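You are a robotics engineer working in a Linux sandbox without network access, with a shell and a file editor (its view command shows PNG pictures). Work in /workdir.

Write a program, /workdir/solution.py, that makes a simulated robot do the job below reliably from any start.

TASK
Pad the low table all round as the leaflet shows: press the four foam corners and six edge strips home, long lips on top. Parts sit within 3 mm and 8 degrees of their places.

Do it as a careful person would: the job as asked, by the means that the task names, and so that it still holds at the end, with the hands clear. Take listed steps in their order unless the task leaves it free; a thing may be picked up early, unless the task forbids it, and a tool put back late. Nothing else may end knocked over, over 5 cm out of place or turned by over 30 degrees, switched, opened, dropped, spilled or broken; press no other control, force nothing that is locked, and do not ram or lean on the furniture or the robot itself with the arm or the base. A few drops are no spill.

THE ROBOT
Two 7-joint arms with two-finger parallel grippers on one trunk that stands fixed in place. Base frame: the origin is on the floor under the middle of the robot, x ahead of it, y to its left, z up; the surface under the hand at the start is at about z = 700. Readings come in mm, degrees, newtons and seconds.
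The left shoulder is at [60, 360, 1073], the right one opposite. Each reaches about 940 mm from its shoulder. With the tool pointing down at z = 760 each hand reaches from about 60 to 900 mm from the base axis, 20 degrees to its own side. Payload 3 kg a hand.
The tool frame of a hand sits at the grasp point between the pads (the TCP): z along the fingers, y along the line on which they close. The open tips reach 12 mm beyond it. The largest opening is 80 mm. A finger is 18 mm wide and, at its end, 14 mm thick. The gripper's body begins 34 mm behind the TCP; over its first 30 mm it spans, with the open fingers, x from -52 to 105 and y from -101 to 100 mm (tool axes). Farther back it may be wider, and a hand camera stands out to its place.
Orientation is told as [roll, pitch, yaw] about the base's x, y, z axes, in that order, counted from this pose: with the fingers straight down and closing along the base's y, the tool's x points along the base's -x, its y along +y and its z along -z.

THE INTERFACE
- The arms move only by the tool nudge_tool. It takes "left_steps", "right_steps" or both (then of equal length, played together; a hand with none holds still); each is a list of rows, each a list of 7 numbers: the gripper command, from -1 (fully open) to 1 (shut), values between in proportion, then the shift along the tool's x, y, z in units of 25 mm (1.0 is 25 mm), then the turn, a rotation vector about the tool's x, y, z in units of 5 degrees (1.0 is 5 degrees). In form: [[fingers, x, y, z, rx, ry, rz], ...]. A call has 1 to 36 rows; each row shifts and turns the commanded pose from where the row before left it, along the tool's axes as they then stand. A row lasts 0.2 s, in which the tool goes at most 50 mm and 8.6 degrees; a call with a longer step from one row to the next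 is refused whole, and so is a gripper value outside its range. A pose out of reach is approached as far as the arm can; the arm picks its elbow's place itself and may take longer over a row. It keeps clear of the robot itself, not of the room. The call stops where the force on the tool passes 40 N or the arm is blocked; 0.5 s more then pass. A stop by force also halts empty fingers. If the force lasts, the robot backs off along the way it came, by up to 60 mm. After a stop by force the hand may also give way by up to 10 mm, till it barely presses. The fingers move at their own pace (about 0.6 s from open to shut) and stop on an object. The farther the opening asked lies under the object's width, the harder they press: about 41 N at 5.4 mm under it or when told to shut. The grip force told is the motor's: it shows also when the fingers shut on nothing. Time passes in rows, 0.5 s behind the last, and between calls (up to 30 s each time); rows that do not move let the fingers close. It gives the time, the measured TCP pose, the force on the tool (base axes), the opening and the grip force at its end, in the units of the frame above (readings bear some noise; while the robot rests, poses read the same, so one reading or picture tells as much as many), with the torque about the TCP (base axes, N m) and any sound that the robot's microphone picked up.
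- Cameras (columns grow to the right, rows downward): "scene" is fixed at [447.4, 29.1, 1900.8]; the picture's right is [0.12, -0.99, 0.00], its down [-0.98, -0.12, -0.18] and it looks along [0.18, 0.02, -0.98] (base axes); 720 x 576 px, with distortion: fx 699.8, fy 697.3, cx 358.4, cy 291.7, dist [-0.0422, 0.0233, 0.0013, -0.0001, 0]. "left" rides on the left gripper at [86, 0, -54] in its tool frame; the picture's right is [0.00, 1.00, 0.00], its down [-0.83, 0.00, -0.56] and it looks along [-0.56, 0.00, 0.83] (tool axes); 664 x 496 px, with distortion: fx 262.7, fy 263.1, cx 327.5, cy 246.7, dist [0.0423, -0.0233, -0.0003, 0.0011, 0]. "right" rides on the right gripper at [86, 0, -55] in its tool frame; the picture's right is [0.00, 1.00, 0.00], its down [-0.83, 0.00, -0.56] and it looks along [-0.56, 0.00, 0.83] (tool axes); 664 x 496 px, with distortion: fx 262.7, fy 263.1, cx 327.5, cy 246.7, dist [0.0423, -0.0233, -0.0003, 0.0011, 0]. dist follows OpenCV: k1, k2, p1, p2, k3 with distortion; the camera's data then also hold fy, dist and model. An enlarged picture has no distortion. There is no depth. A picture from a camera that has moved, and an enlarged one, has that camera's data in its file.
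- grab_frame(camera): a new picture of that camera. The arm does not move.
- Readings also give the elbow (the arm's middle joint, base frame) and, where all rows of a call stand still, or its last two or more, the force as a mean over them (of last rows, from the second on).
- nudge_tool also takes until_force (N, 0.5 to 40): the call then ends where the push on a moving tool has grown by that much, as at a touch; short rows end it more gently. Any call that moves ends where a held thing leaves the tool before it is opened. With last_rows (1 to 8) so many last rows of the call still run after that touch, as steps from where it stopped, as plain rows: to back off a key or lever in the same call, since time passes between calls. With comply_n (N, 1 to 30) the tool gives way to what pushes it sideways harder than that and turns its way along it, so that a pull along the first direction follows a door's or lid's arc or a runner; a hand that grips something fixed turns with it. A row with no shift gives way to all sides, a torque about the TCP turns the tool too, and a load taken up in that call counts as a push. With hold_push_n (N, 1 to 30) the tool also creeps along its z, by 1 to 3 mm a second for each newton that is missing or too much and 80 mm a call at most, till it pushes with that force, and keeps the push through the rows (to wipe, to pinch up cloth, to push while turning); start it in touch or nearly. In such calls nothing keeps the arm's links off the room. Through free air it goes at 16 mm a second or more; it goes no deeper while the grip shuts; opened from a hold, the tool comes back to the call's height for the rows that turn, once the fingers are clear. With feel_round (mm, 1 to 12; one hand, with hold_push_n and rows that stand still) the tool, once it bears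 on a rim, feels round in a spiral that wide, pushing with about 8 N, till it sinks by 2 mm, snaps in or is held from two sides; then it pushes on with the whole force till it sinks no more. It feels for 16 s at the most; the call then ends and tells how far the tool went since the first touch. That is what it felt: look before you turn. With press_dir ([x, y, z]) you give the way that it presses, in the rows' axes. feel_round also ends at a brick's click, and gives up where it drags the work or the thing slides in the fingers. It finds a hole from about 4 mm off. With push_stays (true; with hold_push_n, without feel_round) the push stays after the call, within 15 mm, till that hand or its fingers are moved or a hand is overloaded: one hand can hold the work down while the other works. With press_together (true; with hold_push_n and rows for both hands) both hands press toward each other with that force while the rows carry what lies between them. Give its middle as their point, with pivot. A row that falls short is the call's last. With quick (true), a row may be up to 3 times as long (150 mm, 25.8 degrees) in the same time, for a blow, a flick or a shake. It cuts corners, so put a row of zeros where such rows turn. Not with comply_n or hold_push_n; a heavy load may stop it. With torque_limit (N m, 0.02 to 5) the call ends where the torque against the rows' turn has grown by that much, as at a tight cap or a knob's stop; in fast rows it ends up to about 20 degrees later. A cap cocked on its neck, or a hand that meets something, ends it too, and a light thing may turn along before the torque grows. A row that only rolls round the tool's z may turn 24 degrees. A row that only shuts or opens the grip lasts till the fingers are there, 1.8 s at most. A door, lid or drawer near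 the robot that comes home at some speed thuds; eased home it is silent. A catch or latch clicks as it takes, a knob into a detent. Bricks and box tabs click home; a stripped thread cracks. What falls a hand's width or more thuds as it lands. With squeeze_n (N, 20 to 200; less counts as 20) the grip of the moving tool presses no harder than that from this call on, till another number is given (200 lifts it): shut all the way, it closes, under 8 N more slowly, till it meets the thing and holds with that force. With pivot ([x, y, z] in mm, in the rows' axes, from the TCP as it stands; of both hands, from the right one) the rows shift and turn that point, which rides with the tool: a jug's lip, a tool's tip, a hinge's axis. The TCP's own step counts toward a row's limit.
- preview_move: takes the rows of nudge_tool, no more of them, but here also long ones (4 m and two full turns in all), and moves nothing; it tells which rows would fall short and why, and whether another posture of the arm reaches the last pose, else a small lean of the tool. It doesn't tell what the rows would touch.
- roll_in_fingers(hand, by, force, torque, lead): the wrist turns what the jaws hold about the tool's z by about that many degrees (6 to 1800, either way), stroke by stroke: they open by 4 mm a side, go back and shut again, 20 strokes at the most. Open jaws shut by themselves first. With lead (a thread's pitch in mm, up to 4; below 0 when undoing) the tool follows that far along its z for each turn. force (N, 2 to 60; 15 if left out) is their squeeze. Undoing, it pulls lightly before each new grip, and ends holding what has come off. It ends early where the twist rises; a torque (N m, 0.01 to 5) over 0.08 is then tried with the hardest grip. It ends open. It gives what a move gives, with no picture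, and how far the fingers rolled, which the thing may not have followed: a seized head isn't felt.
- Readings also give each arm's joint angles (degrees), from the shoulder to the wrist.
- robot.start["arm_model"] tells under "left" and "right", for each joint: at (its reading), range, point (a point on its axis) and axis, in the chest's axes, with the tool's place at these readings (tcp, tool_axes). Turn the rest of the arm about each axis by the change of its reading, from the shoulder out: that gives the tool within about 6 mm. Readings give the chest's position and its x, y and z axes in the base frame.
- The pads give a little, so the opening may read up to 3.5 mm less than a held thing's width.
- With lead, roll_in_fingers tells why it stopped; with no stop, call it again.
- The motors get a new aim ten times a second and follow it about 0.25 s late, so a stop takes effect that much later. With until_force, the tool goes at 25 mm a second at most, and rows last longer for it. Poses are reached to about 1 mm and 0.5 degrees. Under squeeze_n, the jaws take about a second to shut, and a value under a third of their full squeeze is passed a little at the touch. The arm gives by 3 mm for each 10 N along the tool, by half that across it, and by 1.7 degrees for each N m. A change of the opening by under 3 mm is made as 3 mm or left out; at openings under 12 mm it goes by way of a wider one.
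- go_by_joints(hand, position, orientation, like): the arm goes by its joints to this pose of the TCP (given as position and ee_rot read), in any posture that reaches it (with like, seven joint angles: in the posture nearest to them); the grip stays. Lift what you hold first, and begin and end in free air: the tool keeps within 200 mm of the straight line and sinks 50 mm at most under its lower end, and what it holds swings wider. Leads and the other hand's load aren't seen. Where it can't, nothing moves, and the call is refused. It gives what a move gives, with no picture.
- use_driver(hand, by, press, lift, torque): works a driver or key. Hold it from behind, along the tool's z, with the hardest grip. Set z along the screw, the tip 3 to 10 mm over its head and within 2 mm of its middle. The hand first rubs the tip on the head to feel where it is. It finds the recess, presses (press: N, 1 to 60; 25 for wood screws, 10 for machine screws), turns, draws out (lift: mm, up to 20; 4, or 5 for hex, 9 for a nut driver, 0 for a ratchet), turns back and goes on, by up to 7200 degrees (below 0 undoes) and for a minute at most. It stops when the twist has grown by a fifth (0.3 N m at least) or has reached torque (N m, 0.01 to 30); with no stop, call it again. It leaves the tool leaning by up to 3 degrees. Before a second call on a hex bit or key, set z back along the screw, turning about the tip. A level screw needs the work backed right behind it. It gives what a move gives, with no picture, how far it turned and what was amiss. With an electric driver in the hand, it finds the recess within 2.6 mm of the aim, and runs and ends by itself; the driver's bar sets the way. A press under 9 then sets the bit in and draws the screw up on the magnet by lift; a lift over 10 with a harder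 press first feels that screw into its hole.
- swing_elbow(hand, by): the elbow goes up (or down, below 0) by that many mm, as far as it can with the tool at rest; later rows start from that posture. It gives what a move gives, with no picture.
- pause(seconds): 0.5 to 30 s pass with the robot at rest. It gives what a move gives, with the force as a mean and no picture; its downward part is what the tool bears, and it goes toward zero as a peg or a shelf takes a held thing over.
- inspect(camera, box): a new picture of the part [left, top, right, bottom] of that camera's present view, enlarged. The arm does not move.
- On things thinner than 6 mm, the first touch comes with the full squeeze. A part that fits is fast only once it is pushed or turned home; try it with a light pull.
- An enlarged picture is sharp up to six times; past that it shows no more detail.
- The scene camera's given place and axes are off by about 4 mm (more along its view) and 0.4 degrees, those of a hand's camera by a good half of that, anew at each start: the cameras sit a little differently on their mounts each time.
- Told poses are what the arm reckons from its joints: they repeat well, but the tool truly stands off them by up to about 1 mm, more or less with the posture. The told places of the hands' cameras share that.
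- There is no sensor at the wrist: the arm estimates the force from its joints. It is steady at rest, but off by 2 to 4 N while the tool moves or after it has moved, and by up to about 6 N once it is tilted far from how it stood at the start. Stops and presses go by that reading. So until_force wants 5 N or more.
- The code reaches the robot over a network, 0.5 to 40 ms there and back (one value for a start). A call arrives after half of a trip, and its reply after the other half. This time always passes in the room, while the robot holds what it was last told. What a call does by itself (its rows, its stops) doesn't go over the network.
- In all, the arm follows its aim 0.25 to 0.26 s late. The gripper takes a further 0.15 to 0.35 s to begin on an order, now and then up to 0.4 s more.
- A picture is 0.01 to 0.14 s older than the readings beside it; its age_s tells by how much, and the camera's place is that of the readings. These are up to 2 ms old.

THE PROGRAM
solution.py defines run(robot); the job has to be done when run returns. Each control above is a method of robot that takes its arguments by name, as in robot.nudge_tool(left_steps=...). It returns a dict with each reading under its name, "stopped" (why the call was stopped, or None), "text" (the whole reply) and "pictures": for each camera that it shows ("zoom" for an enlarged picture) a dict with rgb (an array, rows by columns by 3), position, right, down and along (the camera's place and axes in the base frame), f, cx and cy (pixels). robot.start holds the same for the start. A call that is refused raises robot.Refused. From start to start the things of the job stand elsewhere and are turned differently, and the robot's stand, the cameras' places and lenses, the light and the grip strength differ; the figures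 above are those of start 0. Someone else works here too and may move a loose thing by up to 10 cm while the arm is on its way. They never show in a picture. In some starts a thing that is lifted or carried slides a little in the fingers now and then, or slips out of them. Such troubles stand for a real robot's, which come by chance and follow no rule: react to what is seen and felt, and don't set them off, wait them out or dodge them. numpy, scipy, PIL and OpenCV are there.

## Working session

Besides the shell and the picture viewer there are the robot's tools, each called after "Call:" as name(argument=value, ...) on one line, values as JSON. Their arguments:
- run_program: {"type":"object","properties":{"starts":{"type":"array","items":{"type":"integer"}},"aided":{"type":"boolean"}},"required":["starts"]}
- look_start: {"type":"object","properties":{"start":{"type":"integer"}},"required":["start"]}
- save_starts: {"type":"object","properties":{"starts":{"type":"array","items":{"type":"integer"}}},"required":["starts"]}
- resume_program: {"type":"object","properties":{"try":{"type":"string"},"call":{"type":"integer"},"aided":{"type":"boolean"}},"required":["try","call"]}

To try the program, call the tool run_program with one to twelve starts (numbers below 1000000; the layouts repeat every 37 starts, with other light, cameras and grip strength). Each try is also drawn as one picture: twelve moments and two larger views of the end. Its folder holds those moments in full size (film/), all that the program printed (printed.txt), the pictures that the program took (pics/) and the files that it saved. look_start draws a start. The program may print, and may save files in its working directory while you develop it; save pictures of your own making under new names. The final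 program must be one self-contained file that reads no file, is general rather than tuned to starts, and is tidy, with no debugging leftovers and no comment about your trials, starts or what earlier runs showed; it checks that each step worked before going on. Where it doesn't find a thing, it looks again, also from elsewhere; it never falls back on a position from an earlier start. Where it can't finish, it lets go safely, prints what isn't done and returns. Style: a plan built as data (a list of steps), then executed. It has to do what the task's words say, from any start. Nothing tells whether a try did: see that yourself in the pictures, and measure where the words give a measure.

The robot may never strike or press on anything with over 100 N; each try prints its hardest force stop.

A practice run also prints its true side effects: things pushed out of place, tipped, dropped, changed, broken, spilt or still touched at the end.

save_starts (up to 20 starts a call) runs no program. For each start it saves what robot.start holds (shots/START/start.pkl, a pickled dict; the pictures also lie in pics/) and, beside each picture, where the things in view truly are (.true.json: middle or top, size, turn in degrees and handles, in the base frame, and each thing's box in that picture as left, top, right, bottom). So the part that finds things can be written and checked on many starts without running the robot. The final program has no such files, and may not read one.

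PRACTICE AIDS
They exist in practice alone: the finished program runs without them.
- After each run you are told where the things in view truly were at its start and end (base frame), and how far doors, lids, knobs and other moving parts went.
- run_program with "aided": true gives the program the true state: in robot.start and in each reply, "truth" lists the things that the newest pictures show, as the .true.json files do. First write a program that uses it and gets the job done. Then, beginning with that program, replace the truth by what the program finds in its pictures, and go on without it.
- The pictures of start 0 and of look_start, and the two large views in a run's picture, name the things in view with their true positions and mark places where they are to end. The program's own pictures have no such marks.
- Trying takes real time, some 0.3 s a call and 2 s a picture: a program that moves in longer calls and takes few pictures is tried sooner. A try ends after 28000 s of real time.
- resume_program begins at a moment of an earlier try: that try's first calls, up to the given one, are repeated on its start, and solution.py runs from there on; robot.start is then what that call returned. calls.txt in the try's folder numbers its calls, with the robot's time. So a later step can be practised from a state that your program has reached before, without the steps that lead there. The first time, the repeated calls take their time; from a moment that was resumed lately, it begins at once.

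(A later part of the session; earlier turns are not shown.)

```bash
cd /workdir && cat src/j_job*
```

```text
# ---------------------------------------------------------------- the job

# Places for the left hand's camera (mirrored for the right one), with the hand's yaw and pitch.
LOOKOUTS = [((600, 350, 1220), 0, 24), ((740, 480, 1130), -80, 14), ((520, 250, 1200), -50, 40),
            ((480, 430, 1120), -30, 5)]
LIP_OVER = {"strip": 18.0, "corner": 23.0}  # how far out the long lip lies over the top, the short one not yet under it
ASIDES = (-45, 45, -100, 100, -170, 170, -240, 240, -310, 310)  # how far to the side the table may be carried at a time
FIRMEST_PUSH = 30.0
ATTEMPTS = 7  # for each step of the plan
PLAIN = {"strip": 0.96, "corner": 0.8}  # the share of its outline that fits when it is plain how a guard lies
HOOKED = 8.0  # this near to its seat a guard hangs on the edge by itself


def lookout(hand, eye, yaw, pitch):
    side = hand.arm.side
    return shift(*np.multiply(eye, (1, side, 1))) @ turn("z", yaw * side) @ turn("y", pitch) @ FINGERS_DOWN @ shift(-86, 0, 54)


class Job:
    def __init__(self, robot):
        self.body = Body(robot)
        self.hands = self.body.hands
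        self.room = Room(self.body)
        self.seats = leaflet()
        self.filled = {}
        self.hooked = {}
        self.block = None
        self.home = None

    @property
    def table(self):
        return self.room.table

    @property
    def loose(self):
        return self.room.carried_by(None)

    @property
    def held(self):
        return next((guard for guard in self.room.guards if guard.carrier in self.hands), None)

    @property
    def open_seats(self):
        return [seat for seat in self.seats if seat not in self.filled]

    # ---- getting about

    def check(self, arrived):
        if not arrived:
            raise Trouble(self.body.last_stop)

    def move(self, hand, *poses, **options):
        self.check(hand.go(*poses, **options))

    def try_travel(self, hand, goal):
        """Takes the hand to the goal if there is a free way, and tells whether there was."""
        cruise = self.table.pose[2, 3] + 95 if self.table else BENCH + 400
        way = plan_route(hand, goal, cruise, self.room.things)
        if way is not None:
            self.check(hand.follow(way))
        return way is not None

    def travel(self, hand, goal):
        for in_the_way in (self.body.other(hand), hand):
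            if self.try_travel(hand, goal):
                return
            self.park(in_the_way)
        if not self.try_travel(hand, goal):
            raise Trouble(f"the {hand.name} hand has no free way")

    def park(self, hand):
        """Takes the hand out to its own side, with the elbow up."""
        side = hand.arm.side
        goal = shift(560, 500 * side, 1080) @ turn("z", -65 * side) @ FINGERS_DOWN
        if not self.try_travel(hand, goal):
            self.move(hand, raised(hand.pose, np.clip(goal[2, 3] - hand.pose[2, 3], 0, 180)))
        joints = hand.arm.reach(goal)[0][0]
        if np.abs(hand.joints - joints).max() > np.radians(25):
            self.check(hand.go_by_joints(goal, joints))

    # ---- looking round

    def look_round(self, places):
        """Takes pictures from one lookout after the other until the table and all guards are found."""
        views = []
        for place in places:
            for hand in self.hands:
                hand.asked = hand.asked if self.room.carried_by(hand) else 80
                self.travel(hand, lookout(hand, *place))
            views += [self.room.look(hand) for hand in self.hands]
            yield views

    def survey(self):
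        for views in self.look_round(LOOKOUTS):
            for view in views[-2:]:
                view.learn_cast()
            if self.room.find_table(views):
                break
        else:
            raise Trouble("the table is nowhere to be seen")
        views = views + [self.align(hand) for hand in self.hands]
        mounts = {camera: (0.3,) * 6 for camera in self.room.cameras.values()}
        fit({self.table: (10, 10, 10, 4, 4, 4), **mounts}, views, self.room.things)
        self.home = self.table.pose
        self.room.find_guards(views)
        fit({**{thing: (5, 5, 5, 1.5, 1.5, 3) for thing in [self.table, *self.loose]}, **mounts}, views, self.room.things, (4, 2))
        if any(map(self.room.missing, WANTED)):
            self.search()
        self.room.turn_strips_alike()
        self.room.keep_off_leaflet()

    def align(self, hand):
        """Shows the camera its own open fingers against the table's top."""
        for pose in backdrop_poses(hand, self.table)[:3]:
            self.travel(hand, pose)
            view = self.room.look(hand)
            aligned = align_camera(view)
            self.park(hand)
            if aligned:
                return view
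            view.camera.pose = shift()
        raise Trouble(f"the {hand.name} camera does not see its own fingers")

    def search(self):
        """Finds the table and the loose guards anew."""
        for views in self.look_round(LOOKOUTS):
            if self.room.find_table(views):
                for guard in self.loose:
                    if not self.room.refit(guard, views, (3, 3, 3, 1, 1, 3), (6, 3, 2)):
                        self.room.guards.remove(guard)
                for seat in self.open_seats[:1]:
                    self.check_seat(seat, views)
                self.room.find_guards(views)
                if len(views) > 2:
                    self.room.find_guards(views, any_attitude=True)
                if not any(map(self.room.missing, WANTED)):
                    return

    def check_seat(self, seat, views):
        """Sees whether a guard that has left the fingers has stayed on the edge."""
        if seat.tried and seat not in self.hooked and self.room.missing(seat.kind):
            guard = Thing(seat.kind, seat.pose, self.table, seat.tried[-1][1])
            self.room.guards.append(guard)
            if self.room.refit(guard, views, (4, 4, 3, 4, 8, 4), (6, 3, 2)) and self.hangs(guard, seat):
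                self.hooked[seat], seat.vain_presses = guard, 0
            else:
                self.room.guards.remove(guard)

    # ---- carrying the table

    def carry_table(self, goal):
        """Lifts the table between both hands and sets it down at the goal."""
        poses = best_bearing(self.hands, self.table.pose, goal, self.filled, self.room.fixtures)[1]
        if poses is None:
            raise Trouble("the hands cannot carry the table there")
        for hand, pose in zip(self.hands, poses):
            hand.asked = 70
            self.travel(hand, raised(backed_off(pose, 20), 70))
        self.follow_table([self.room.look(hand) for hand in self.hands], 8)
        for hand, pose in zip(self.hands, poses):
            self.move(hand, backed_off(pose, 20), step=8, until_force=12)
        unloaded = [hand.force for hand in self.hands]
        try:
            self.both([backed_off(pose, -1.5) for pose in poses], step=3)
            if min((hand.force - free) @ outward(hand.pose) for hand, free in zip(self.hands, unloaded)) < 4:
                raise Trouble("the hands have not met the table's edges")
            self.lift_across(goal)
        finally:
            for hand in self.hands:
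                self.move(hand, backed_off(hand.pose, 25), step=3)
            for hand in self.hands:
                self.move(hand, raised(hand.pose, 35), step=5, until_force=6)
                self.move(hand, raised(hand.pose, 95))
        self.follow_table([self.room.look(hand) for hand in self.hands], 30)

    def lift_across(self, goal):
        before, level = self.table.pose, self.hands[0].pose[2, 3]
        try:
            self.both([raised(hand.pose, 55) for hand in self.hands], step=5)
            for guard in self.loose:
                guard.pose = goal @ inverse(before) @ guard.pose if on_top(self.table, guard.pose) else guard.pose
            self.table.pose = goal
            self.both([goal @ inverse(before) @ hand.pose for hand in self.hands], step=8, pivot=before)
        finally:
            down = level - 16 - self.hands[0].pose[2, 3]
            self.both([raised(hand.pose, down) for hand in self.hands], step=4)

    def both(self, goals, step, pivot=shift()):
        """Moves both hands at once to their goals, turning about the pivot."""
        count = int(np.ceil(max(gap(hand.pose, goal)[0] for hand, goal in zip(self.hands, goals)) / step))
        ways = {hand: [between(pivot, goal @ inverse(hand.pose) @ pivot, (k + 1) / count) @ inverse(pivot) @ hand.pose
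                       for k in range(count)] for hand, goal in zip(self.hands, goals)}
        self.check(self.body.play(ways))
        if max(gap(hand.pose, goal)[0] for hand, goal in zip(self.hands, goals)) > 10:
            raise Trouble("the hands have fallen short")

    def move_table(self, asides):
        """Carries the table to where the work goes best, and tells whether that is a new place."""
        goal = best_work_place(self.hands, self.open_seats, self.loose, self.table, self.room.fixtures, asides)
        elsewhere = max(gap(goal, self.table.pose)) > 1
        if elsewhere:
            self.carry_table(goal)
        return elsewhere

    def bring_within_reach(self):
        sides = [guard.pose[1, 3] for guard in self.loose]
        off_centre = 0.4 * (min(sides) + max(sides)) - self.table.pose[1, 3]
        self.move_table([off_centre * (abs(off_centre) > 25)])

    def put_table_back(self):
        if not self.open_seats and out_of_place(self.table.pose, self.home):
            yaw = wrap(heading(self.home[:, 0]) - heading(self.table.pose[:, 0]))
            self.carry_table(moved(self.table.pose, (self.home - self.table.pose)[:3, 3] * (1, 1, 0), yaw))
            if out_of_place(self.table.pose, self.home):
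                raise Trouble("the table is not back in its place")

    # ---- taking a guard

    def choose(self, seat):
        """The hand, the guard and the grip for this seat, and whether the guard is set down on the way; or None."""
        fixed = [thing for thing in self.room.things if thing not in self.loose]
        now = {(hand, guard): rate_pick(hand, guard, self.room.things) + RELAY * (not on_top(self.table, guard.pose))
               for hand, guard in itertools.product(self.hands, self.loose)}
        later = {pair: rate_pick(*pair, fixed) for pair in now}
        cost, *choice = share_out(self.hands, self.open_seats, self.loose, self.table, self.room.fixtures,
                                  lambda each, *pair: (now if each is seat else later)[pair])[0]
        if cost < OUT_OF_QUESTION:
            return choice
        return self.choose_hold([guard for guard in self.loose if guard.kind == seat.kind
                                 and all(np.isinf(now[hand, guard]).all() for hand in self.hands)])

    def choose_hold(self, guards):
        """Like choose, for standing one of these guards on the table's top."""
        for guard in sorted(guards, key=lambda each: not on_top(self.table, each.pose)):
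            found = best_hold(self.hands, guard, self.table, self.room.things)
            if found:
                return found[0], guard, found[1], True
        return None

    def close_ups(self, hand, guard, grip):
        """Pictures of the guard from the camera's side of the grip, and then from the opposite side."""
        tool, strip = guard.pose @ grip.pose, guard.kind == "strip"
        options = list(itertools.product((70, 35, 0) if strip else [0], (0, 20, -20), (0, 25)))
        reached = False
        for yaw in heading(tool[:, 1]) + np.array([-90, 90]):
            poses = [shift(*guard.pose[:3, 3] + 145 * UP) @ turn("z", yaw) @ shift(-beyond) @ turn("x", lean)
                     @ turn("y", pitch) @ FINGERS_DOWN for beyond, lean, pitch in options]
            poses = [pose for pose, cost in zip(poses, ease(hand, poses, self.room.things, 80)[1]) if cost < 0.7]
            if poses and self.try_travel(hand, poses[0]):
                reached = True
                yield self.room.look(hand)
        if not reached:
            yield self.room.look(hand)

    def examine(self, hand, guard, grip):
        """Looks at the guard until it is plain how it lies; returns a picture, and whether it lies as was thought."""
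        self.travel(hand, raised(guard.pose @ grip.pose, 135))
        views, found = [], []
        for view in self.close_ups(hand, guard, grip):
            views.append(view)
            fits = self.room.identify(guard.kind, guard.pose, [view], instead_of=guard)
            found += fits
            if fits and fits[0][0] > PLAIN[guard.kind] and all(fits[0][0] > share + 0.08 for share, _ in fits[1:]):
                break
        if all(share < 0.8 for share, _ in found):
            found += self.room.identify(guard.kind, guard.pose, views, instead_of=guard, any_attitude=True)
        if not found:
            self.room.guards.remove(guard)
            raise Trouble(f"the {guard.kind} is not where it was")
        before = guard.pose
        guard.pose = max(found, key=lambda each: each[0] + 0.04 * (gap(each[1].pose, before)[1] < 25))[1].pose
        return views[0], gap(guard.pose, before)[1] < 25

    def make_way(self, seat):
        """Like choose, but moves the table if need be; a guard that seems out of reach as it lies is counted as upright."""
        guards = [guard for guard in self.loose if guard.kind == seat.kind]
        choice = guards and self.choose(seat)
        if guards and not choice and self.move_table(ASIDES):
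            choice = self.choose(seat)
        choice = choice or self.choose_hold([guard for guard in guards if not on_top(self.table, guard.pose)])
        if not choice and not all(guard.upright for guard in guards):
            for guard in guards:
                guard.pose = levelled(guard.pose)
            return self.make_way(seat)
        return choice

    def fetch(self, seat):
        """Lifts a guard for this seat; returns it, and whether it has to be set down on the way."""
        for _ in range(5):
            choice = self.make_way(seat)
            if not choice:
                break
            hand, guard, grip, relayed = choice
            hand.asked = grip.opening
            view, as_thought = self.examine(hand, guard, grip)
            if as_thought:
                self.pick(hand, guard, grip, view)
                return guard, relayed
        raise Trouble(f"no {seat.kind} can be brought there")

    def pick(self, hand, guard, grip, view):
        if gap(hand.pose, guard.pose @ grip.pose)[1] > 45:
            self.travel(hand, raised(guard.pose @ grip.pose, 135))
        self.move(hand, raised(guard.pose @ grip.pose, 135), raised(guard.pose @ grip.pose, 35))
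        if not self.room.refit(guard, [view, self.room.look(hand)], (8, 8, 8, 1.5, 1.5, 6)):
            self.room.guards.remove(guard)
            raise Trouble(f"the {guard.kind} is not where it was")
        in_hand = self.close_on(hand, guard, grip, raised(guard.pose @ grip.pose, 22))
< truncated lines 311-428 >
...ker):
            self.check_grip(guard, views[1])
        self.follow_table(views, within)
        return views[1]

    def start_backing(self, hand, block):
        """Sets the fingers behind the edge, so that the table cannot slide away from a push."""
        self.block = hand, block
        self.move(hand, block.at(self.table, 8, 35))
        self.move(hand, block.at(self.table, 8), block.at(self.table, 2), step=5, until_force=10)
        hand.settle(block.at(self.table))

    def stop_backing(self):
        (hand, block), self.block = self.block, None
        self.move(hand, shift(*8 * self.table.pose[:3, :3] @ block.outward) @ hand.pose, step=4)
        self.move(hand, raised(hand.pose, HOVER))

    def follow_table(self, views, within):
        before = self.table.pose
        if not self.room.find_table(views) or gap(before, self.table.pose)[0] > within:
            raise Trouble("the table is not where it was")

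    def look_at_seat(self, guard, seat, views):
        """Adds a picture to those taken on the way to the seat, and corrects the grip and the table's pose."""
        views.append(self.room.look(guard.carrier))
        self.check_grip(guard, views[-1])
        if not self.room.refit(self.table, views, (4, 4, 1.5, 0.5, 0.5, 1.5), focus=seat.at(self.table)[:3, 3]):
            raise Trouble("the table has moved")

    def stop_at(self, guard, seat, views, out, aside=0.0):
        """Holds the guard this far outside its seat and just over the table's top, and looks."""
        if finger_gap(guard) < -3.5:
            raise Trouble(f"the {seat.kind} has tipped in the fingers")
        pose = self.aim(guard, seat, out, max(2.5, 1.5 - finger_gap(guard)), aside)
        self.move(guard.carrier, pose, step=5, until_force=10)
        guard.carrier.settle(pose, until_force=10)
        self.look_at_seat(guard, seat, views)

    def line_up(self, guard, seat, view, aside):
        """Brings the long lip over the table's top, correcting by a picture at each stop; returns how far aside.

        A strip whose end rides up on a neighbour pivots in the fingers; it is then tried a little farther from that one.
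        """
        outside, views = OUTSIDE[seat.kind], [view]
        self.move(guard.carrier, self.aim(guard, seat, outside, 30), step=12, until_force=10)
        self.look_at_seat(guard, seat, views)
        self.stop_at(guard, seat, views, outside, aside)
        for step in (2.0, 1.5, 1.0, 0.7):
            self.stop_at(guard, seat, views, outside - 11, aside)
            before = guard.pose
            self.stop_at(guard, seat, views, LIP_OVER[seat.kind], aside)
            pivot = np.degrees(untwist(inverse(before) @ guard.pose)[3])
            if seat.kind == "corner" or abs(pivot) < 2:
                break
            aside = self.off_seat(guard, seat)[1] - np.sign(pivot) * step
        return aside

    def rest_on_top(self, hand, goal):
        """Lowers the long lip until it bears lightly on the table's top."""
        free, up = hand.force, self.table.pose[:3, 2]
        hand.go(goal, step=1, until_force=10)
        for _ in range(5):
            if (hand.force - free) @ up > 4.5:
                break
            hand.go(shift(*-up) @ hand.pose)
        hand.go(shift(*0.3 * max((hand.force - free) @ up - 3.5, 0) * up) @ hand.pose)
        return free

    def push_home(self, hand, goal, way, free):
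        """Pushes to the goal and on, until a snap is heard or the push is firm."""
        hand.go(shift(*((goal - hand.pose)[:3, 3] @ way - 9) * way) @ hand.pose, step=1.5, until_force=12)
        for _ in range(32):
            far = (hand.pose - goal)[:3, 3] @ way > 18
            if self.body.snaps or far or hand.lost_hold() or (free - hand.force) @ way > FIRMEST_PUSH:
                break
            hand.go(shift(*1.5 * way) @ hand.pose, step=0.8)
        hand.give_way(free)

    @property
    def snapped(self):
        return self.body.snaps > 0

    @property
    def popped(self):
        return self.body.snaps < 0

    def bring_to(self, seat):
        """Brings a guard, firmly held, over the seat; returns it, the other hand's block and a picture."""
        for _ in range(4):
            guard, relayed = self.fetch(seat)
            if not relayed:
                seat.tried.append((guard.carrier, guard.grip))
                block, view = self.take_places(guard.carrier, [self.aim(guard, seat, *stop) for stop in stops_at(seat)], seat)
                if not slid(guard):
                    return guard, block, view
            self.set_down(guard)
        raise Trouble(f"the {seat.kind} keeps sliding in the fingers")

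    def draw_along_top(self, guard, seat):
        """Stands a squashed corner on the table's top and draws it towards its seat in an eased grip.

        The foam firms up there, and could jump out of fingers that are deep in it.
        """
        hand, standing = guard.carrier, (TOP_SIZE[2] + FOAM) / 2
        points = spread_over([seat.at(self.table, out, standing) for out in (WAITING["corner"], 0)], guard.solid.points)
        if hand.opening < guard.grip.width - 7 and room_for(points, self.loose).min() > 15:
            self.touch_down(hand, self.aim(guard, seat, WAITING["corner"], standing))
            hand.ease_to(guard.grip.width - 8)
            self.move(hand, shift(*-22 * seat.at(self.table)[:3, 0]) @ hand.pose, step=2)
            hand.squeeze_to(guard.grip.squeezed)
            self.move(hand, raised(hand.pose, 15), step=5)
            self.check_grip(guard, self.room.look(hand))

    def push_on(self, guard, seat, view, aside):
        if seat.kind == "corner":
            self.draw_along_top(guard, seat)
        aside = self.line_up(guard, seat, view, aside)
        free = self.rest_on_top(guard.carrier, self.aim(guard, seat, LIP_OVER[seat.kind], 0, aside))
        self.push_home(guard.carrier, self.aim(guard, seat, 0, 0), seat.at(self.table)[:3, 0], free)

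    def off_seat(self, guard, seat):
        return apply(inverse(seat.at(self.table)), guard.place[:3, 3])

    def hangs(self, guard, seat):
        return np.linalg.norm(self.off_seat(guard, seat)) < HOOKED

    def draw_back(self, guard, seat):
        """Draws the guard off the edge; returns a picture taken from there."""
        hand, way = guard.carrier, seat.at(self.table)[:3, 0]
        hand.go(shift(*((self.aim(guard, seat, OUTSIDE[seat.kind], 0) - hand.pose)[:3, 3] @ way) * way) @ hand.pose, step=3)
        return self.look_with_both(hand, 80)

    def offer(self, seat):
        """Pushes a guard onto the table's edge and lets go of it."""
        guard, block, view = self.bring_to(seat)
        hand, aside = guard.carrier, 0.0
        for _ in range(3):
            self.start_backing(self.body.other(hand), block)
            try:
                self.push_on(guard, seat, view, aside)
            except Trouble as trouble:
                print(f"{seat.name}: {trouble}")
            if self.snapped or hand.lost_hold():
                break
            self.stop_backing()
            self.look_with_both(hand, 80)
            depth, along, _ = self.off_seat(guard, seat)
            if seat.neighbour and depth > -3:
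                aside += seat.neighbour * np.clip(-seat.neighbour * along, 2, 5)
            elif self.hangs(guard, seat):
                break
            elif seat.kind == "strip":
                aside -= np.clip(along, -4, 4)
            view = self.draw_back(guard, seat)
            if self.hangs(guard, seat):
                break
            if self.popped:
                raise Trouble("a guard has popped off")
            if slid(guard):
                raise Trouble(f"the {seat.kind} has slid in the fingers")
        else:
            raise Trouble(f"the {seat.kind} does not go onto the edge")
        self.leave_on_edge(guard, seat)

    def leave_on_edge(self, guard, seat):
        self.hooked[seat], seat.vain_presses = guard, 0
        self.let_go(guard, self.table, inverse(self.table.pose) @ guard.place)
        self.note_snap(seat)
        if seat in self.hooked:
            self.find_hooked(seat, [self.room.look(seat.worker)])

    def note_snap(self, seat):
        if self.snapped:
            self.body.snaps -= 1
            self.filled[seat] = self.hooked.pop(seat)
            self.filled[seat].pose = seat.pose

    def find_hooked(self, seat, views):
        if not self.room.refit(self.hooked[seat], views, (6, 4, 3, 4, 8, 4)):
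            self.room.guards.remove(self.hooked.pop(seat))
            raise Trouble(f"the {seat.kind} has come off the edge")

    def press(self, seat, hand):
        """Presses a guard that hangs on the edge home with the empty fingers."""
        presses = blocks_behind(seat.kind, seat.pose, table_with(Thing("table", shift()), [*seat.earlier, seat]))
        if self.block:
            self.stop_backing()
        press = self.best_block(hand, presses, [self.body.other(hand).joints])
        hand.asked = press.opening
        block, view = self.take_places(hand, [press.at(self.table), press.at(self.table, 20, HOVER)], seat)
        self.find_hooked(seat, [view])
        self.start_backing(self.body.other(hand), block)
        self.move(hand, press.at(self.table, 20, 35))
        self.move(hand, press.at(self.table, 20), step=5, until_force=10)
        way = seat.at(self.table)[:3, 0]
        self.push_home(hand, press.at(self.table, -1.2), way, hand.force)
        self.note_snap(seat)
        self.move(hand, shift(*-10 * way) @ hand.pose, step=4)
        self.move(hand, raised(hand.pose, HOVER))
        if seat in self.hooked:
            seat.vain_presses += 1
            raise Trouble(f"the {seat.kind} has not snapped on")

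    def take_off(self, seat, hand):
        """Takes back a guard that hangs on the edge but does not snap on, and stands it on the table's top."""
        guard = self.hooked[seat]
        hand.asked = guard.grip.opening
        self.take_places(hand, [guard.place @ guard.grip.pose, raised(guard.place @ guard.grip.pose, HOVER)], seat)
        self.move(hand, raised(guard.place @ guard.grip.pose, 40))
        self.find_hooked(seat, [self.room.look(hand)])
        in_hand = self.close_on(hand, guard, guard.grip, raised(guard.place @ guard.grip.pose, 22))
        guard.carrier, guard.pose = hand, in_hand
        del self.hooked[seat]
        if not self.snapped:
            self.draw_back(guard, seat)
        if self.snapped or self.hangs(guard, seat):
            self.leave_on_edge(guard, seat)
        else:
            self.set_down(guard)

    def fill(self, seat):
        for hand in self.hands:
            if abs(np.degrees(hand.joints[2])) > 35 and not self.room.carried_by(hand):
                self.park(hand)
        if seat in self.hooked:
            self.note_snap(seat)
        if seat in self.hooked and seat.vain_presses:
            self.take_off(seat, seat.worker)
        if seat not in self.filled and seat not in self.hooked and not self.popped:
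            self.offer(seat)
        if seat in self.hooked and not self.popped:
            self.press(seat, seat.worker)
        if self.block:
            self.stop_backing()
        if self.popped:
            raise Trouble("a guard has popped off")
        self.look_with_both(seat.worker, 40)

    def pad(self, seat):
        """Puts a guard on this seat, and first on any earlier one from which the guard has come off again."""
        for each in self.seats[:self.seats.index(seat) + 1]:
            if each not in self.filled:
                self.fill(each)

    def check_padding(self):
        """Looks whether the guards still sit on their seats; one that does not counts as hanging there or as lost."""
        unseen = list(self.filled)
        for views in self.look_round(LOOKOUTS):
            self.follow_table(views, 40)
            unseen = [seat for seat in unseen if not self.room.refit(self.filled[seat], views, (1,) * 6, (3, 2))]
            if not unseen:
                break
        self.body.snaps = max(self.body.snaps, 0)
        off = {seat: self.filled.pop(seat) for seat in unseen if self.room.in_sight(self.filled[seat], views)}
        for seat, guard in off.items():
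            seat.come_after([*self.filled, *self.hooked])
            if self.room.refit(guard, views, (6, 6, 3, 4, 8, 4)):
                self.hooked[seat], seat.vain_presses = guard, 0
            else:
                self.room.guards.remove(guard)

    def look_over(self):
        self.pad(self.seats[-1])
        self.put_table_back()
        self.check_padding()
        if self.open_seats:
            raise Trouble("not in place: " + ", ".join(seat.name for seat in self.open_seats))

    # ---- ending a step that went wrong, and the job

    def free_hands(self):
        if self.block:
            self.stop_backing()
        if self.held and self.snapped:
            self.leave_on_edge(self.held, self.open_seats[0])
        for hand in self.hands:
            if hand.lost_hold():
                hand.open_to(80)
                self.room.guards = [guard for guard in self.room.guards if guard.carrier is not hand]
        if self.held:
            self.set_down(self.held)

    def recover(self):
        self.free_hands()
        if self.popped:
            self.check_padding()
        if self.table:
            self.search()

    def lay_on_top(self):
        """Lays a guard that cannot be stood upright on the table's top as it is held."""
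        guard = self.held
        if guard:
            hand = guard.carrier
            over_middle = shift(*(self.table.pose - guard.place)[:3, 3]) @ hand.pose
            self.travel(hand, raised(over_middle, 120))
            hand.go(raised(over_middle, 15), step=5, until_force=6)
            self.let_go(guard, None, guard.place)

    def give_up(self):
        for step in (self.free_hands, self.lay_on_top, self.withdraw):
            try:
                step()
            except Trouble as trouble:
                print(f"while giving up: {trouble}")

    def withdraw(self):
        for hand in self.hands:
            self.park(hand)


def run(robot):
    job = Job(robot)
    plan = [("find the table and the guards", job.survey, ()),
            ("bring the table within reach", job.bring_within_reach, ()),
            *((f"press on {seat.name}", job.pad, (seat,)) for seat in job.seats),
            ("put the table back", job.put_table_back, ()),
            ("look the padding over", job.look_over, ()),
            ("take the hands away", job.withdraw, ())]
    for number, (what, step, arguments) in enumerate(plan):
        for attempt in range(ATTEMPTS):
            try:
                if attempt:
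                    job.recover()
                step(*arguments)
                break
            except Trouble as trouble:
                print(f"{what}: {trouble}")
        else:
            job.give_up()
            print("Not done:", "; ".join(what for what, *_ in plan[number:]))
            return
```

```bash
cd /workdir && sed -n 305,432p src/j_job.py
```

```text
            self.travel(hand, raised(guard.pose @ grip.pose, 135))
        self.move(hand, raised(guard.pose @ grip.pose, 135), raised(guard.pose @ grip.pose, 35))
        if not self.room.refit(guard, [view, self.room.look(hand)], (8, 8, 8, 1.5, 1.5, 6)):
            self.room.guards.remove(guard)
            raise Trouble(f"the {guard.kind} is not where it was")
        in_hand = self.close_on(hand, guard, grip, raised(guard.pose @ grip.pose, 22))
        guard.carrier, guard.pose, guard.grip, guard.missed = hand, in_hand, grip, []
        self.move(hand, raised(hand.pose, 20), step=5)
        self.move(hand, raised(hand.pose, 70))
        self.feel_grip(guard)

    def close_on(self, hand, guard, grip, near):
        """Sets the fingers round the guard, as deep as they get without pressing on anything, and shuts them."""
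        goal = guard.place @ grip.pose
        hand.go(near, step=5, until_force=10)
        free = hand.force
        if hand.go(goal, step=5, until_force=10):
            hand.settle(goal, until_force=10)
        if np.linalg.norm(hand.force - free) > 6:
            hand.give_way(free)
            hand.go(hand.pose @ shift(z=-1.5))
        short = (inverse(hand.pose) @ goal)[:3, 3]
        if np.hypot(*short[:2]) > 2 + short[2] / 2 or short[2] > (4 if grip in GRIPS[guard.kind] else 14):
            hand.go(near, step=5)
            guard.missed.append(grip)
            raise Trouble(f"the fingers do not get round the {guard.kind}")
        hand.squeeze_to(grip.squeezed)
        return shift(z=short[2]) @ inverse(grip.pose)

    def hand_over(self, guard, meeting, grip):
        """Gives a guard to the other hand, which takes it by the long lip."""
        giver, taker = guard.carrier, self.body.other(guard.carrier)
        taker.asked = grip.opening
        self.park(taker)
        self.travel(giver, meeting @ inverse(guard.pose))
        self.check_grip(guard, self.room.look(giver))
        self.travel(taker, guard.place @ grip.pose @ shift(z=-STAND_OFF))
        views = [self.room.look(taker)]
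        self.move(taker, guard.place @ grip.pose @ shift(z=-50), step=12)
        if not self.room.refit(guard, views + [self.room.look(taker)], (3, 3, 3, 4, 4, 4), (20, 10, 5, 3, 2)):
            raise Trouble(f"the {guard.kind} is not seen in the fingers")
        in_hand = self.close_on(taker, guard, grip, guard.place @ grip.pose @ shift(z=-35))
        giver.release(guard.grip)
        guard.carrier, guard.pose, guard.grip = taker, in_hand, grip
        taker.squeeze_to(taker.asked)
        self.move(giver, giver.pose @ shift(z=-STAND_OFF), step=10)
        self.park(giver)
        self.check_grip(guard, self.room.look(taker))

    def feel_grip(self, guard):
        if guard.carrier.lost_hold():
            raise Trouble(f"the {guard.kind} is not in the fingers")

    def check_grip(self, guard, view):
        self.feel_grip(guard)
        self.room.refit(guard, [view], (3, 3, 3, 6, 6, 6), (20, 10, 5, 3, 2))

    def let_go(self, guard, carrier, pose, wider=0):
        hand = guard.carrier
        hand.release(guard.grip, wider)
        guard.carrier, guard.pose = carrier, pose
        clear = hand.pose @ shift(z=-20)
        self.move(hand, clear, raised(clear, HOVER - 20), step=10)

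    def set_down(self, guard):
        """Stands the guard on the table's top, so that it can be taken from there to the next seat."""
        others = [thing for thing in self.room.things if thing is not guard]
        spots = spots_on(self.table, guard.kind, others)
        if np.isinf(rate_spots(guard.carrier, spots, inverse(guard.pose), others)).all():
            cost, *handover = plan_handover(guard.carrier, guard.grip, guard.kind, self.table, others)
            if np.isfinite(cost):
                self.hand_over(guard, *handover)
        hand, tool = guard.carrier, inverse(guard.pose)
        for goals in (spots, slanted(spots, guard.kind, tool, guard.grip.opening)):
            cost = rate_spots(hand, goals, tool, others)
            if np.isfinite(cost).any():
                break
        else:
            raise Trouble(f"there is no room to set the {guard.kind} down")
        usable = np.flatnonzero(np.isfinite(cost))
        seat = next(seat for seat in self.open_seats if seat.kind == guard.kind)
        cost[usable] += rate_onward(self.hands, spots[usable], seat, self.table, self.room.fixtures, others)
        best = np.argmin(cost + [(gap(guard.place, goal)[1] / 150) ** 2 for goal in goals])
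        self.travel(hand, raised(goals[best] @ tool, 45))
        self.check_grip(guard, self.room.look(hand))
        self.touch_down(hand, goals[best] @ inverse(guard.pose))
        self.let_go(guard, None, spots[best], wider=12)

    def touch_down(self, hand, goal):
        self.move(hand, raised(goal, 12), step=10)
        hand.go(raised(goal, -14), step=2, until_force=6)
        hand.go(raised(hand.pose, 1.5))

    # ---- pressing it on

    def aim(self, guard, seat, out, up, aside=0.0):
        return seat.at(self.table, out, up) @ shift(y=aside) @ inverse(guard.pose)

    def best_block(self, hand, blocks, other_postures):
        things = [thing for thing in self.room.things if thing.carrier not in self.hands]
        cost = rate_blocks(hand, blocks, other_postures, self.table, things).max(axis=0)
        if not np.isfinite(cost.min()):
            raise Trouble(f"there is no room for the {hand.name} hand at the table's edge")
        return blocks[cost.argmin()]

    def take_places(self, worker, poses, seat):
        """Brings the working hand to the last of its poses, and the other hand over the opposite edge."""
        backer = self.body.other(worker)
        block = self.best_block(backer, seat.blocks, worker.arm.reach(poses)[0])
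        backer.asked = block.opening
        places = [(backer, block.at(self.table, 8, HOVER)), (worker, poses[-1])]
        for first, second in (places, places[::-1]):
            self.travel(*first)
            if self.try_travel(*second):
                break
            self.park(first[0])
        else:
            raise Trouble("the hands are in each other's way")
        return block, self.look_with_both(worker, 20)

    def look_with_both(self, worker, within):
        """Finds the table and what the working hand holds; returns that hand's picture."""
        views = [self.room.look(self.body.other(worker)), self.room.look(worker)]
        for guard in self.room.carried_by(worker):
            self.check_grip(guard, views[1])
        self.follow_table(views, within)
        return views[1]
```

```bash
cd /workdir && cat src/c_body.py src/d_things.py src/g_grips.py
```

```text
# ---------------------------------------------------------------- moving

class Trouble(Exception):
    """A step has not gone as planned."""


def between(a, b, share):
    """The pose that lies this share of the straight way from a to b."""
    return a @ twist(share * untwist(inverse(a) @ b))


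def divide(poses, step, degrees):
    """The way through the poses, after the first one, cut into short pieces."""
    way = []
    for a, b in zip(poses, poses[1:]):
        length, angle = gap(a, b)
        count = int(max(1, np.ceil(length / step), np.ceil(angle / degrees)))
        way += [between(a, b, (k + 1) / count) for k in range(count)]
    return way


def raised(pose, by):
    return shift(z=by) @ pose


class Body:
    """The robot's controls and its newest readings."""

    def __init__(self, robot):
        self.robot = robot
        self.reading = robot.start
        self.snaps = 0  # how many more guards have been heard to snap on than to pop off, since it was last accounted for
        self.last_stop = None
        self.hands = [Hand(self, "left"), Hand(self, "right")]

    def call(self, control, **arguments):
        try:
            self.reading = {**self.reading, **getattr(self.robot, control)(**arguments)}
        except self.robot.Refused as refusal:
            raise Trouble(f"{control} was refused: {refusal}") from refusal
        heard = " ".join(line for line in self.reading["text"].splitlines() if line.startswith("heard"))
        self.snaps += heard.count("snap") - heard.count("pop")
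        self.last_stop = self.reading["stopped"] or self.last_stop
        return self.reading

    def play(self, ways, **options):
        """Takes the hands along equally long ways; tells whether they got to the end."""
        rows = {f"{hand.name}_steps": hand.rows(way) for hand, way in ways.items()}
        for first in range(0, max(map(len, rows.values())), 36):
            piece = {name: steps[first:first + 36] for name, steps in rows.items()}
            if self.call("nudge_tool", **piece, **options)["stopped"]:
                return False
        return True

    def wait(self, seconds):
        self.call("pause", seconds=seconds)

    def other(self, hand):
        return self.hands[hand is self.hands[0]]


class Hand:
    def __init__(self, body, name):
        self.body, self.name = body, name
        self.arm = Arm(body.reading, name)
        self.asked = float(np.clip(self.opening, 0, 80))
        self.squeezing = False

    def read(self, what):
        return np.array(self.body.reading[f"{self.name}_{what}"], float)

    @property
    def pose(self):
        pose = shift(*self.read("position"))
        pose[:3, :3] = Rotation.from_euler("xyz", self.read("ee_rot"), degrees=True).as_matrix()
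        return pose @ FINGERS_DOWN

    @property
    def joints(self):
        return np.radians(self.read("joint angles"))

    @property
    def force(self):
        return self.read("ft_force")

    @property
    def opening(self):
        return float(self.read("opening"))

    def rows(self, way):
        steps = [untwist(inverse(a) @ b) for a, b in zip([self.pose] + way, way)]
        return [[1 - self.asked / 40, *map(float, s[:3] / 25), *map(float, np.degrees(s[3:]) / 5)] for s in steps]

    def lost_hold(self):
        """Whether squeezing fingers feel nothing; squashed foam lets the force flicker, so it is read more than once."""
        for _ in range(3):
            if not self.squeezing or self.read("gripper_force") > 0.9:
                return False
            self.body.wait(0.5)
        return True

    def follow(self, way, **options):
        """Goes along the way, and on after a stop for a load that has only stirred in the fingers."""
        for _ in range(5):
            if self.body.play({self: way}, **options):
                return True
            if "left the tool" not in self.body.last_stop or self.lost_hold():
                break
            reached = int(np.argmin([sum(gap(self.pose, pose)) for pose in way]))
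            way = divide([self.pose, way[reached]], 20, 6) + way[reached + 1:]
        return False

    def go(self, *poses, step=30, **options):
        return self.follow(divide([self.pose, *poses], step, 8), **options)

    def settle(self, pose, **options):
        """Takes out the last millimetre that the arm's joints leave."""
        for _ in range(4):
            length, angle = gap(self.pose, pose)
            if length < 0.4 and angle < 0.4 or not self.go(between(self.pose, pose, 0.8), **options):
                break

    def give_way(self, free):
        """Yields until the force is about that of the free hand, so that nothing jumps when it is let go."""
        for _ in range(7):
            if np.linalg.norm(self.force - free) < 4.5:
                break
            self.go(shift(*0.25 * (self.force - free)) @ self.pose, step=2)

    def go_by_joints(self, pose, joints):
        angles = Rotation.from_matrix((pose @ inverse(FINGERS_DOWN))[:3, :3]).as_euler("xyz", degrees=True)
        return not self.body.call("go_by_joints", hand=self.name, position=pose[:3, 3].tolist(),
                                  orientation=angles.tolist(), like=np.degrees(joints).tolist())["stopped"]

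    def open_to(self, width):
        self.asked, self.squeezing = float(np.clip(width, 0, 80)), False
        self.body.play({self: [self.pose]}, squeeze_n=20)

    def ease_to(self, width):
        """Opens the fingers bit by bit, since squashed foam jumps out of quick fingers."""
        while self.asked < width:
            self.open_to(self.asked + 3.2)

    def release(self, grip, wider=0):
        if self.squeezing and self.opening < grip.width - 3:
            self.ease_to(grip.width + 2)
        self.open_to(grip.opening + wider)

    def squeeze_to(self, width):
        """Shuts the fingers and waits until the foam has given way."""
        self.open_to(width)
        self.squeezing = True
        for _ in range(6):
            before = self.opening
            self.body.wait(0.5)
            if abs(self.opening - before) < 0.3 and self.opening < width + 4:
                break


# ---------------------------------------------------------------- the things of the job

class Solid:
    """A union of convex pieces, each given by its corners."""

    def __init__(self, *pieces):
        hulls = [ConvexHull(piece) for piece in pieces]
        planes = [np.unique(hull.equations.round(4), axis=0) for hull in hulls]
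        self.planes = np.array([np.resize(each, (max(map(len, planes)), 4)) for each in planes], np.float32)
        self.points = np.vstack([hull.points[hull.vertices] for hull in hulls])
        self.low, self.high = self.points.min(axis=0), self.points.max(axis=0)
        edges = [(hull.points[np.delete(hull.simplices[a], k)], hull.equations[[a, b]])
                 for hull in hulls for (a, k), b in np.ndenumerate(hull.neighbors)
                 if a < b and hull.equations[a, :3] @ hull.equations[b, :3] < 0.99999]
        self.edges, self.sides = map(np.array, zip(*edges))

    def hit(self, eye, rays):
        """How far along each ray the solid begins, and its normal there."""
        depth, normals = np.full(len(rays), np.inf), np.zeros((len(rays), 3))
        with np.errstate(divide="ignore", invalid="ignore"):
            ends = np.stack([(self.low - eye) / rays, (self.high - eye) / rays])
            near = np.flatnonzero(np.maximum(ends.min(axis=0).max(axis=1), 0) < ends.max(axis=0).min(axis=1))
            slopes = np.tensordot(rays[near].astype(np.float32), self.planes[..., :3], (1, 2))
            crossings = -(self.planes @ np.append(eye, 1).astype(np.float32)) / slopes
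        entries = np.where(slopes < 0, crossings, -np.inf)
        inside = entries.max(axis=2)
        inside[(inside > np.where(slopes > 0, crossings, np.inf).min(axis=2)) | (inside < 0)] = np.inf
        piece, each = inside.argmin(axis=1), np.arange(len(near))
        depth[near] = inside[each, piece]
        normals[near] = self.planes[piece, entries[each, piece].argmax(axis=1), :3]
        return depth, normals

    def distance(self, points):
        """About how far each point lies outside."""
        far = np.linalg.norm(np.maximum(np.maximum(self.low - points, points - self.high), 0), axis=-1)
        near = far < 15
        inside = np.tensordot(points[near], self.planes[..., :3], (1, 2)) + self.planes[..., 3]
        far[near] = np.maximum(inside.max(axis=2).min(axis=1), np.where(far[near] > 0, far[near], -np.inf))
        return far

    def outline(self, eye):
        """The edges on the pieces' outlines as seen from the eye, and the way out of the piece at each."""
        facing = self.sides @ np.append(eye, 1) > 0
        chosen = facing[:, 0] != facing[:, 1]
        return self.edges[chosen], self.sides[chosen, :, :3].sum(axis=1)


# The section of the foam as three convex pieces; the first number grows towards the mouth.
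SECTION = [[(-16.5, 5.9), (-14.3, 9.9), (-12.0, 12.8), (-9.8, 14.5), (-7.0, 15.9), (-3.7, 16.8), (0.3, 17.2),
            (4.2, 17.0), (8.5, 16.4), (12.4, 15.1), (16.5, 12.3), (17.2, 10.2), (15.9, 8.1), (13.8, 6.5), (8.6, 5.9)],
           [(-16.5, 5.9), (-17.2, 0.0), (-16.7, -5.9), (-6.5, -5.9), (-6.5, 5.9)],
           [(-16.7, -5.9), (-16.0, -9.6), (-14.2, -13.5), (-12.5, -16.1), (-10.4, -17.2), (2.1, -17.2), (3.6, -16.1),
            (5.0, -14.1), (5.7, -11.1), (5.0, -8.8), (3.3, -7.0), (1.0, -5.9)]]
FOAM, SLOT_END = 34.4, -6.5
STRIP_LENGTH, LEG_LENGTH = 139.0, 66.0
CORNER_TIP = -37.7
TOP_SIZE, TOP_ROUNDING = np.array([391.0, 250.5, 11.6]), 13.0
TABLE_HEIGHT = 146.0


def corner_piece(section, leg):
    """One convex piece of one leg, from its end face round to the mitre."""
    bend, points = 10.9, []
    for u, z in section:
        inset = u + FOAM / 2
        points.append((LEG_LENGTH, inset, z))
        if inset >= bend:
            points.append((inset, inset, z))
        else:
            points += [(bend - (bend - inset) * np.sin(a), bend - (bend - inset) * np.cos(a), z)
                       for a in np.radians([0, 22.5, 45])]
    return apply(shift(CORNER_TIP) @ turn("z", 45), np.array(points) * (1, -1, 1)) * (1, leg, 1)


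def table_top():
    arc = np.radians(np.linspace(0, 90, 5))
    quarter = TOP_SIZE[:2] / 2 - TOP_ROUNDING + TOP_ROUNDING * np.c_[np.cos(arc), np.sin(arc)]
    quarter = np.c_[quarter, np.full(5, TOP_SIZE[2] / 2)]
    return Solid(np.vstack([quarter * signs for signs in itertools.product((1, -1), repeat=3)]))


SOLIDS = {"strip": Solid(*[[(u, y * STRIP_LENGTH / 2, z) for u, z in piece for y in (1, -1)] for piece in SECTION]),
          "corner": Solid(*[corner_piece(piece, leg) for piece in SECTION for leg in (1, -1)]),
          "table": table_top(),
          "legs": Solid(box_points((-150, -85, TOP_SIZE[2] / 2 - TABLE_HEIGHT), (150, 85, 0), 300)),
          "leaflet": Solid([(x, y, z) for x, z in ((0, 0), (300, 0), (170, 260)) for y in (-220, 220)]),
          "floor": Solid(box_points((300, -2000, -100), (2000, 2000, 0), 4000))}


@dataclass(eq=False)
class Thing:
    """Something with a pose, which counts from what carries it: a hand, the table or the room."""
    kind: str
    pose: np.ndarray
    carrier: object = None
    grip: object = None
    missed: list = field(default_factory=list)  # the grips that did not get round it where it lies

    @property
    def colour(self):
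        return {"table": "yellow", "strip": "pink", "corner": "pink"}.get(self.kind)

    @property
    def solid(self):
        return SOLIDS[self.kind]

    @property
    def upright(self):
        return self.place[2, 2] > 0.9

    @property
    def place(self):
        return self.pose if self.carrier is None else self.carrier.pose @ self.pose


# ---------------------------------------------------------------- grips and seats

BEST_LEAN = {"strip": 21, "corner": 10}
WIDEST_GAP = {"strip": 5.0, "corner": 7.5}  # with the fingers higher over the table's top, their hold is too shallow
ROLLS = {"strip": (0, 64, -86, -118, -170), "corner": (0, 180)}  # the ways in which a guard can lie, upright first


@dataclass(eq=False)
class Grip:
    pose: np.ndarray  # of the tool, in the guard's frame
    width: float
    opening: float
    cost: float

    @property
    def squeezed(self):
        """The opening at which the fingers hold the foam firmly; squashed more, it would jump when it stiffens at its seat."""
        return 0.77 * self.width - 6.3

    def resembles(self, other):
        return gap(self.pose, other.pose)[0] < 25 and abs(self.pose[:3, 1] @ other.pose[:3, 1]) > 0.8


def leg_frame(leg):
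    """The frame of a corner's leg, with x towards its end."""
    return shift(CORNER_TIP) @ turn("z", 45 * leg) @ shift(y=-20 * leg)


def grip_along_x(kind, frame, lean, rake, flip, tip, play=14):
    """A grip from above in this frame of the guard; the hand leans against x and is raked sideways.

    The finger on the x side ends at the height tip, or higher where the fingers would come too near the ground.
    """
    across, _, backward = turn("y", -lean)[:3, :3].T
    points = apply(inverse(frame), SOLIDS[kind].points)
    back, front = (points @ across).min(), (points @ across).max()
    tool = turn("y", -lean) @ turn("x", -rake * flip) @ turn("z", 90 * flip) @ FINGERS_DOWN
    tool = shift(*across * (back + front) / 2) @ tool
    opening = min(80.0, front - back + play)
    shut, opened = (apply(tool, finger_shell(width)) for width in (front - back - 6.5, opening))
    rise = max(tip - shut[shut @ across > (back + front) / 2, 2].min(), points[:, 2].min() + 3 - opened[:, 2].min())
    return frame @ shift(*backward * rise / backward[2]) @ tool, front - back, opening


def grips_on(kind):
    """Grips in which a guard can be pushed home: the finger on the open side stays over the table's top.

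    A strip is taken across, a corner between the end of one leg and the back of the other.
    The hand leans outwards, so that the pads face each other through the foam.
    """
    if kind == "strip":
        options = itertools.product((15, 20), (-15, 0, 15, 30), (1, -1), [0])
    else:
        options = itertools.product((9, 12), (-10, 0, 15, 30), (1, -1), (1, -1))
    for lean, rake, flip, leg in options:
        frame, tip, poorly_seen = (leg_frame(leg), 8.3, flip != leg) if leg else (shift(), 7.0, 0.5 * (rake > 0))
        cost = (rake / 30) ** 2 + ((lean - BEST_LEAN[kind]) / 7) ** 2 + poorly_seen
        yield Grip(*grip_along_x(kind, frame, lean, rake, flip, tip), cost)


def holds_on(kind):
    """Grips that only serve to lift a guard which has tipped over, lies in a tight place or far away."""
    if kind == "strip":
        frames = [shift(y=along) @ turn("y", -roll) for roll in ROLLS[kind] for along in (0, -48, 48)]
    else:
        frames = [leg_frame(leg) @ turn("x", roll) for roll in ROLLS[kind] for leg in (1, -1)]
    for frame in frames:
        upright = frame[2, 2] > 0.9
        leans = (-14, 0, 14, 22, 25) if upright and kind == "strip" else (-14, 0, 14)
        for lean, rake, flip in itertools.product(leans, (-15, 0, 15, 30, 45), (1, -1)):
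            tip, play = -5.0 if upright else -12.0, 8 if lean > 20 else 14
            yield Grip(*grip_along_x(kind, frame, lean, rake, flip, tip, play), (rake / 40) ** 2 + (lean / 20) ** 2)


def holds_on_edge():
    """Holds across the two lips of a corner that stands on edge."""
    for leg, along, angle, lean, flip in itertools.product((1, -1), (18, 48), range(0, 360, 30), (0, 16, -16), (1, -1)):
        pose = leg_frame(leg) @ shift(along) @ turn("z", angle) @ turn("y", 90 + lean) @ turn("z", 90 * flip)
        if apply(inverse(pose), SOLIDS["corner"].points)[:, 2].min() > -30:
            yield Grip(pose, FOAM, FOAM + 20, 1 + abs(lean) / 20)


GRIPS = {kind: list(grips_on(kind)) for kind in ROLLS}
HOLDS = {"strip": list(holds_on("strip")), "corner": [*holds_on("corner"), *holds_on_edge()]}


def finger_gap(guard):
    """How far the fingers that hold a guard stay over the table's top when the guard is at its seat."""
    points = apply(inverse(guard.pose), finger_shell(guard.grip.width))
    if guard.kind == "strip":
        over_top = points[:, 0] > SLOT_END
    else:
        over_top = points[:, 0] - np.abs(points[:, 1]) > CORNER_TIP + 15
    return points[over_top, 2].min(initial=FOAM) - TOP_SIZE[2] / 2


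def slid(guard):
    """Whether a guard has sunk or tipped in the fingers so far that it should be taken anew."""
    step = untwist(guard.grip.pose @ guard.pose)
    return step[2] < -6 or np.degrees(np.linalg.norm(step[3:5])) > 10 or not -2.5 < finger_gap(guard) < WIDEST_GAP[guard.kind]


@dataclass(eq=False)
class Block:
    pose: np.ndarray  # of the tool, in the table's frame
    outward: np.ndarray
    opening: float
    cost: float

    def at(self, table, out=0.0, up=0.0):
        return table.pose @ shift(*out * self.outward + up * UP) @ self.pose


@dataclass(eq=False)
class Seat:
    name: str
    kind: str
    pose: np.ndarray  # of the guard, in the table's frame
    neighbour: int = 0  # on which side along the guard's y it has its only neighbour, if it has just one
    earlier: list = None
    blocks: list = None
    tried: list = field(default_factory=list)  # the hands and grips with which guards have been brought to it
    vain_presses: int = 0

    @property
    def worker(self):
        return self.tried[-1][0]

    def at(self, table, out=0.0, up=0.0):
        return table.pose @ self.pose @ shift(-out, 0, up)

    def come_after(self, earlier):
        """Works out how the table is backed up for this seat when the earlier ones have their guards."""
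        across = turn("z", 180) @ self.pose
        if self.kind == "strip":
            across = self.pose @ shift(-2 * self.pose[:3, 3] @ self.pose[:3, 0]) @ turn("z", 180)
        self.earlier = earlier
        self.blocks = blocks_behind(self.kind, across, table_with(Thing("table", shift()), earlier))


def table_with(table, seats):
    """The table and its legs, with guards on these seats."""
    return [table, Thing("legs", shift(), table), *(Thing(seat.kind, seat.pose, table) for seat in seats)]


def blocks_behind(kind, place, things):
    """Ways to set the fingers just behind the edge, or astride the corner, at a guard's place on the table."""
    if kind == "corner":
        options = itertools.product([30], [0], range(-24, 37, 12), [0], (0, 180))
    else:
        options = [*itertools.product([50], (0, -35, 35), (-20, -5, 10, 25), [0], (0, 180)),
                   *itertools.product([0], [0], [10], range(-30, 31, 15), (90, -90))]
    blocks = []
    for opening, aside, lean, rake, yaw in options:
        finger = [(x, opening / 2 + y, z) for x in (-9, 9) for z in range(-20, 13) for y in (0, max(14, 9.2 - 0.8 * z))]
        fingers = np.array([finger, np.multiply(finger, (1, -1, 1))])
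        pose = place @ shift(-60, aside, -1) @ turn("y", -lean) @ turn("x", rake) @ turn("z", yaw) @ FINGERS_DOWN
        for _ in range(8):
            room = room_for(apply(pose, fingers), things) - 1.2
            pose = shift(*room.min() * place[:3, 0]) @ pose
        if room.max() < 1 or not opening:
            cost = (lean / 30) ** 2 + (rake / 35) ** 2 + (aside / 45) ** 2 + 0.4 * (not opening)
            blocks.append(Block(pose, -place[:3, 0], opening, cost))
    return blocks


def leaflet():
    """The seats in the leaflet's order."""
    x, y = TOP_SIZE[:2] / 2 - 6.0
    inset = -CORNER_TIP / np.sqrt(2) - FOAM / 2
    ends = (("one", 1), ("the other", -1))

    def corners(title, side):
        return [Seat(f"{name} corner of the {title} long side", "corner",
                     shift(end * (x - inset), side * (y - inset)) @ turn("z", heading((-end, -side))))
                for name, end in ends]

    def long_strips(title, side):
        return [Seat(f"{name} strip of the {title} long side", "strip",
                     shift(end * (STRIP_LENGTH / 2 + 0.4), side * y) @ turn("z", -90 * side), side * (end > 0))
                for name, end in ends]

    short_strips = [Seat(f"the strip of {name} short side", "strip", shift(end * x) @ turn("z", 90 + 90 * end))
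                    for name, end in ends]
    seats = (corners("first", -1) + long_strips("first", -1) + corners("second", 1) + short_strips
             + long_strips("second", 1))
    for number, seat in enumerate(seats):
        seat.come_after(seats[:number])
    return seats
```

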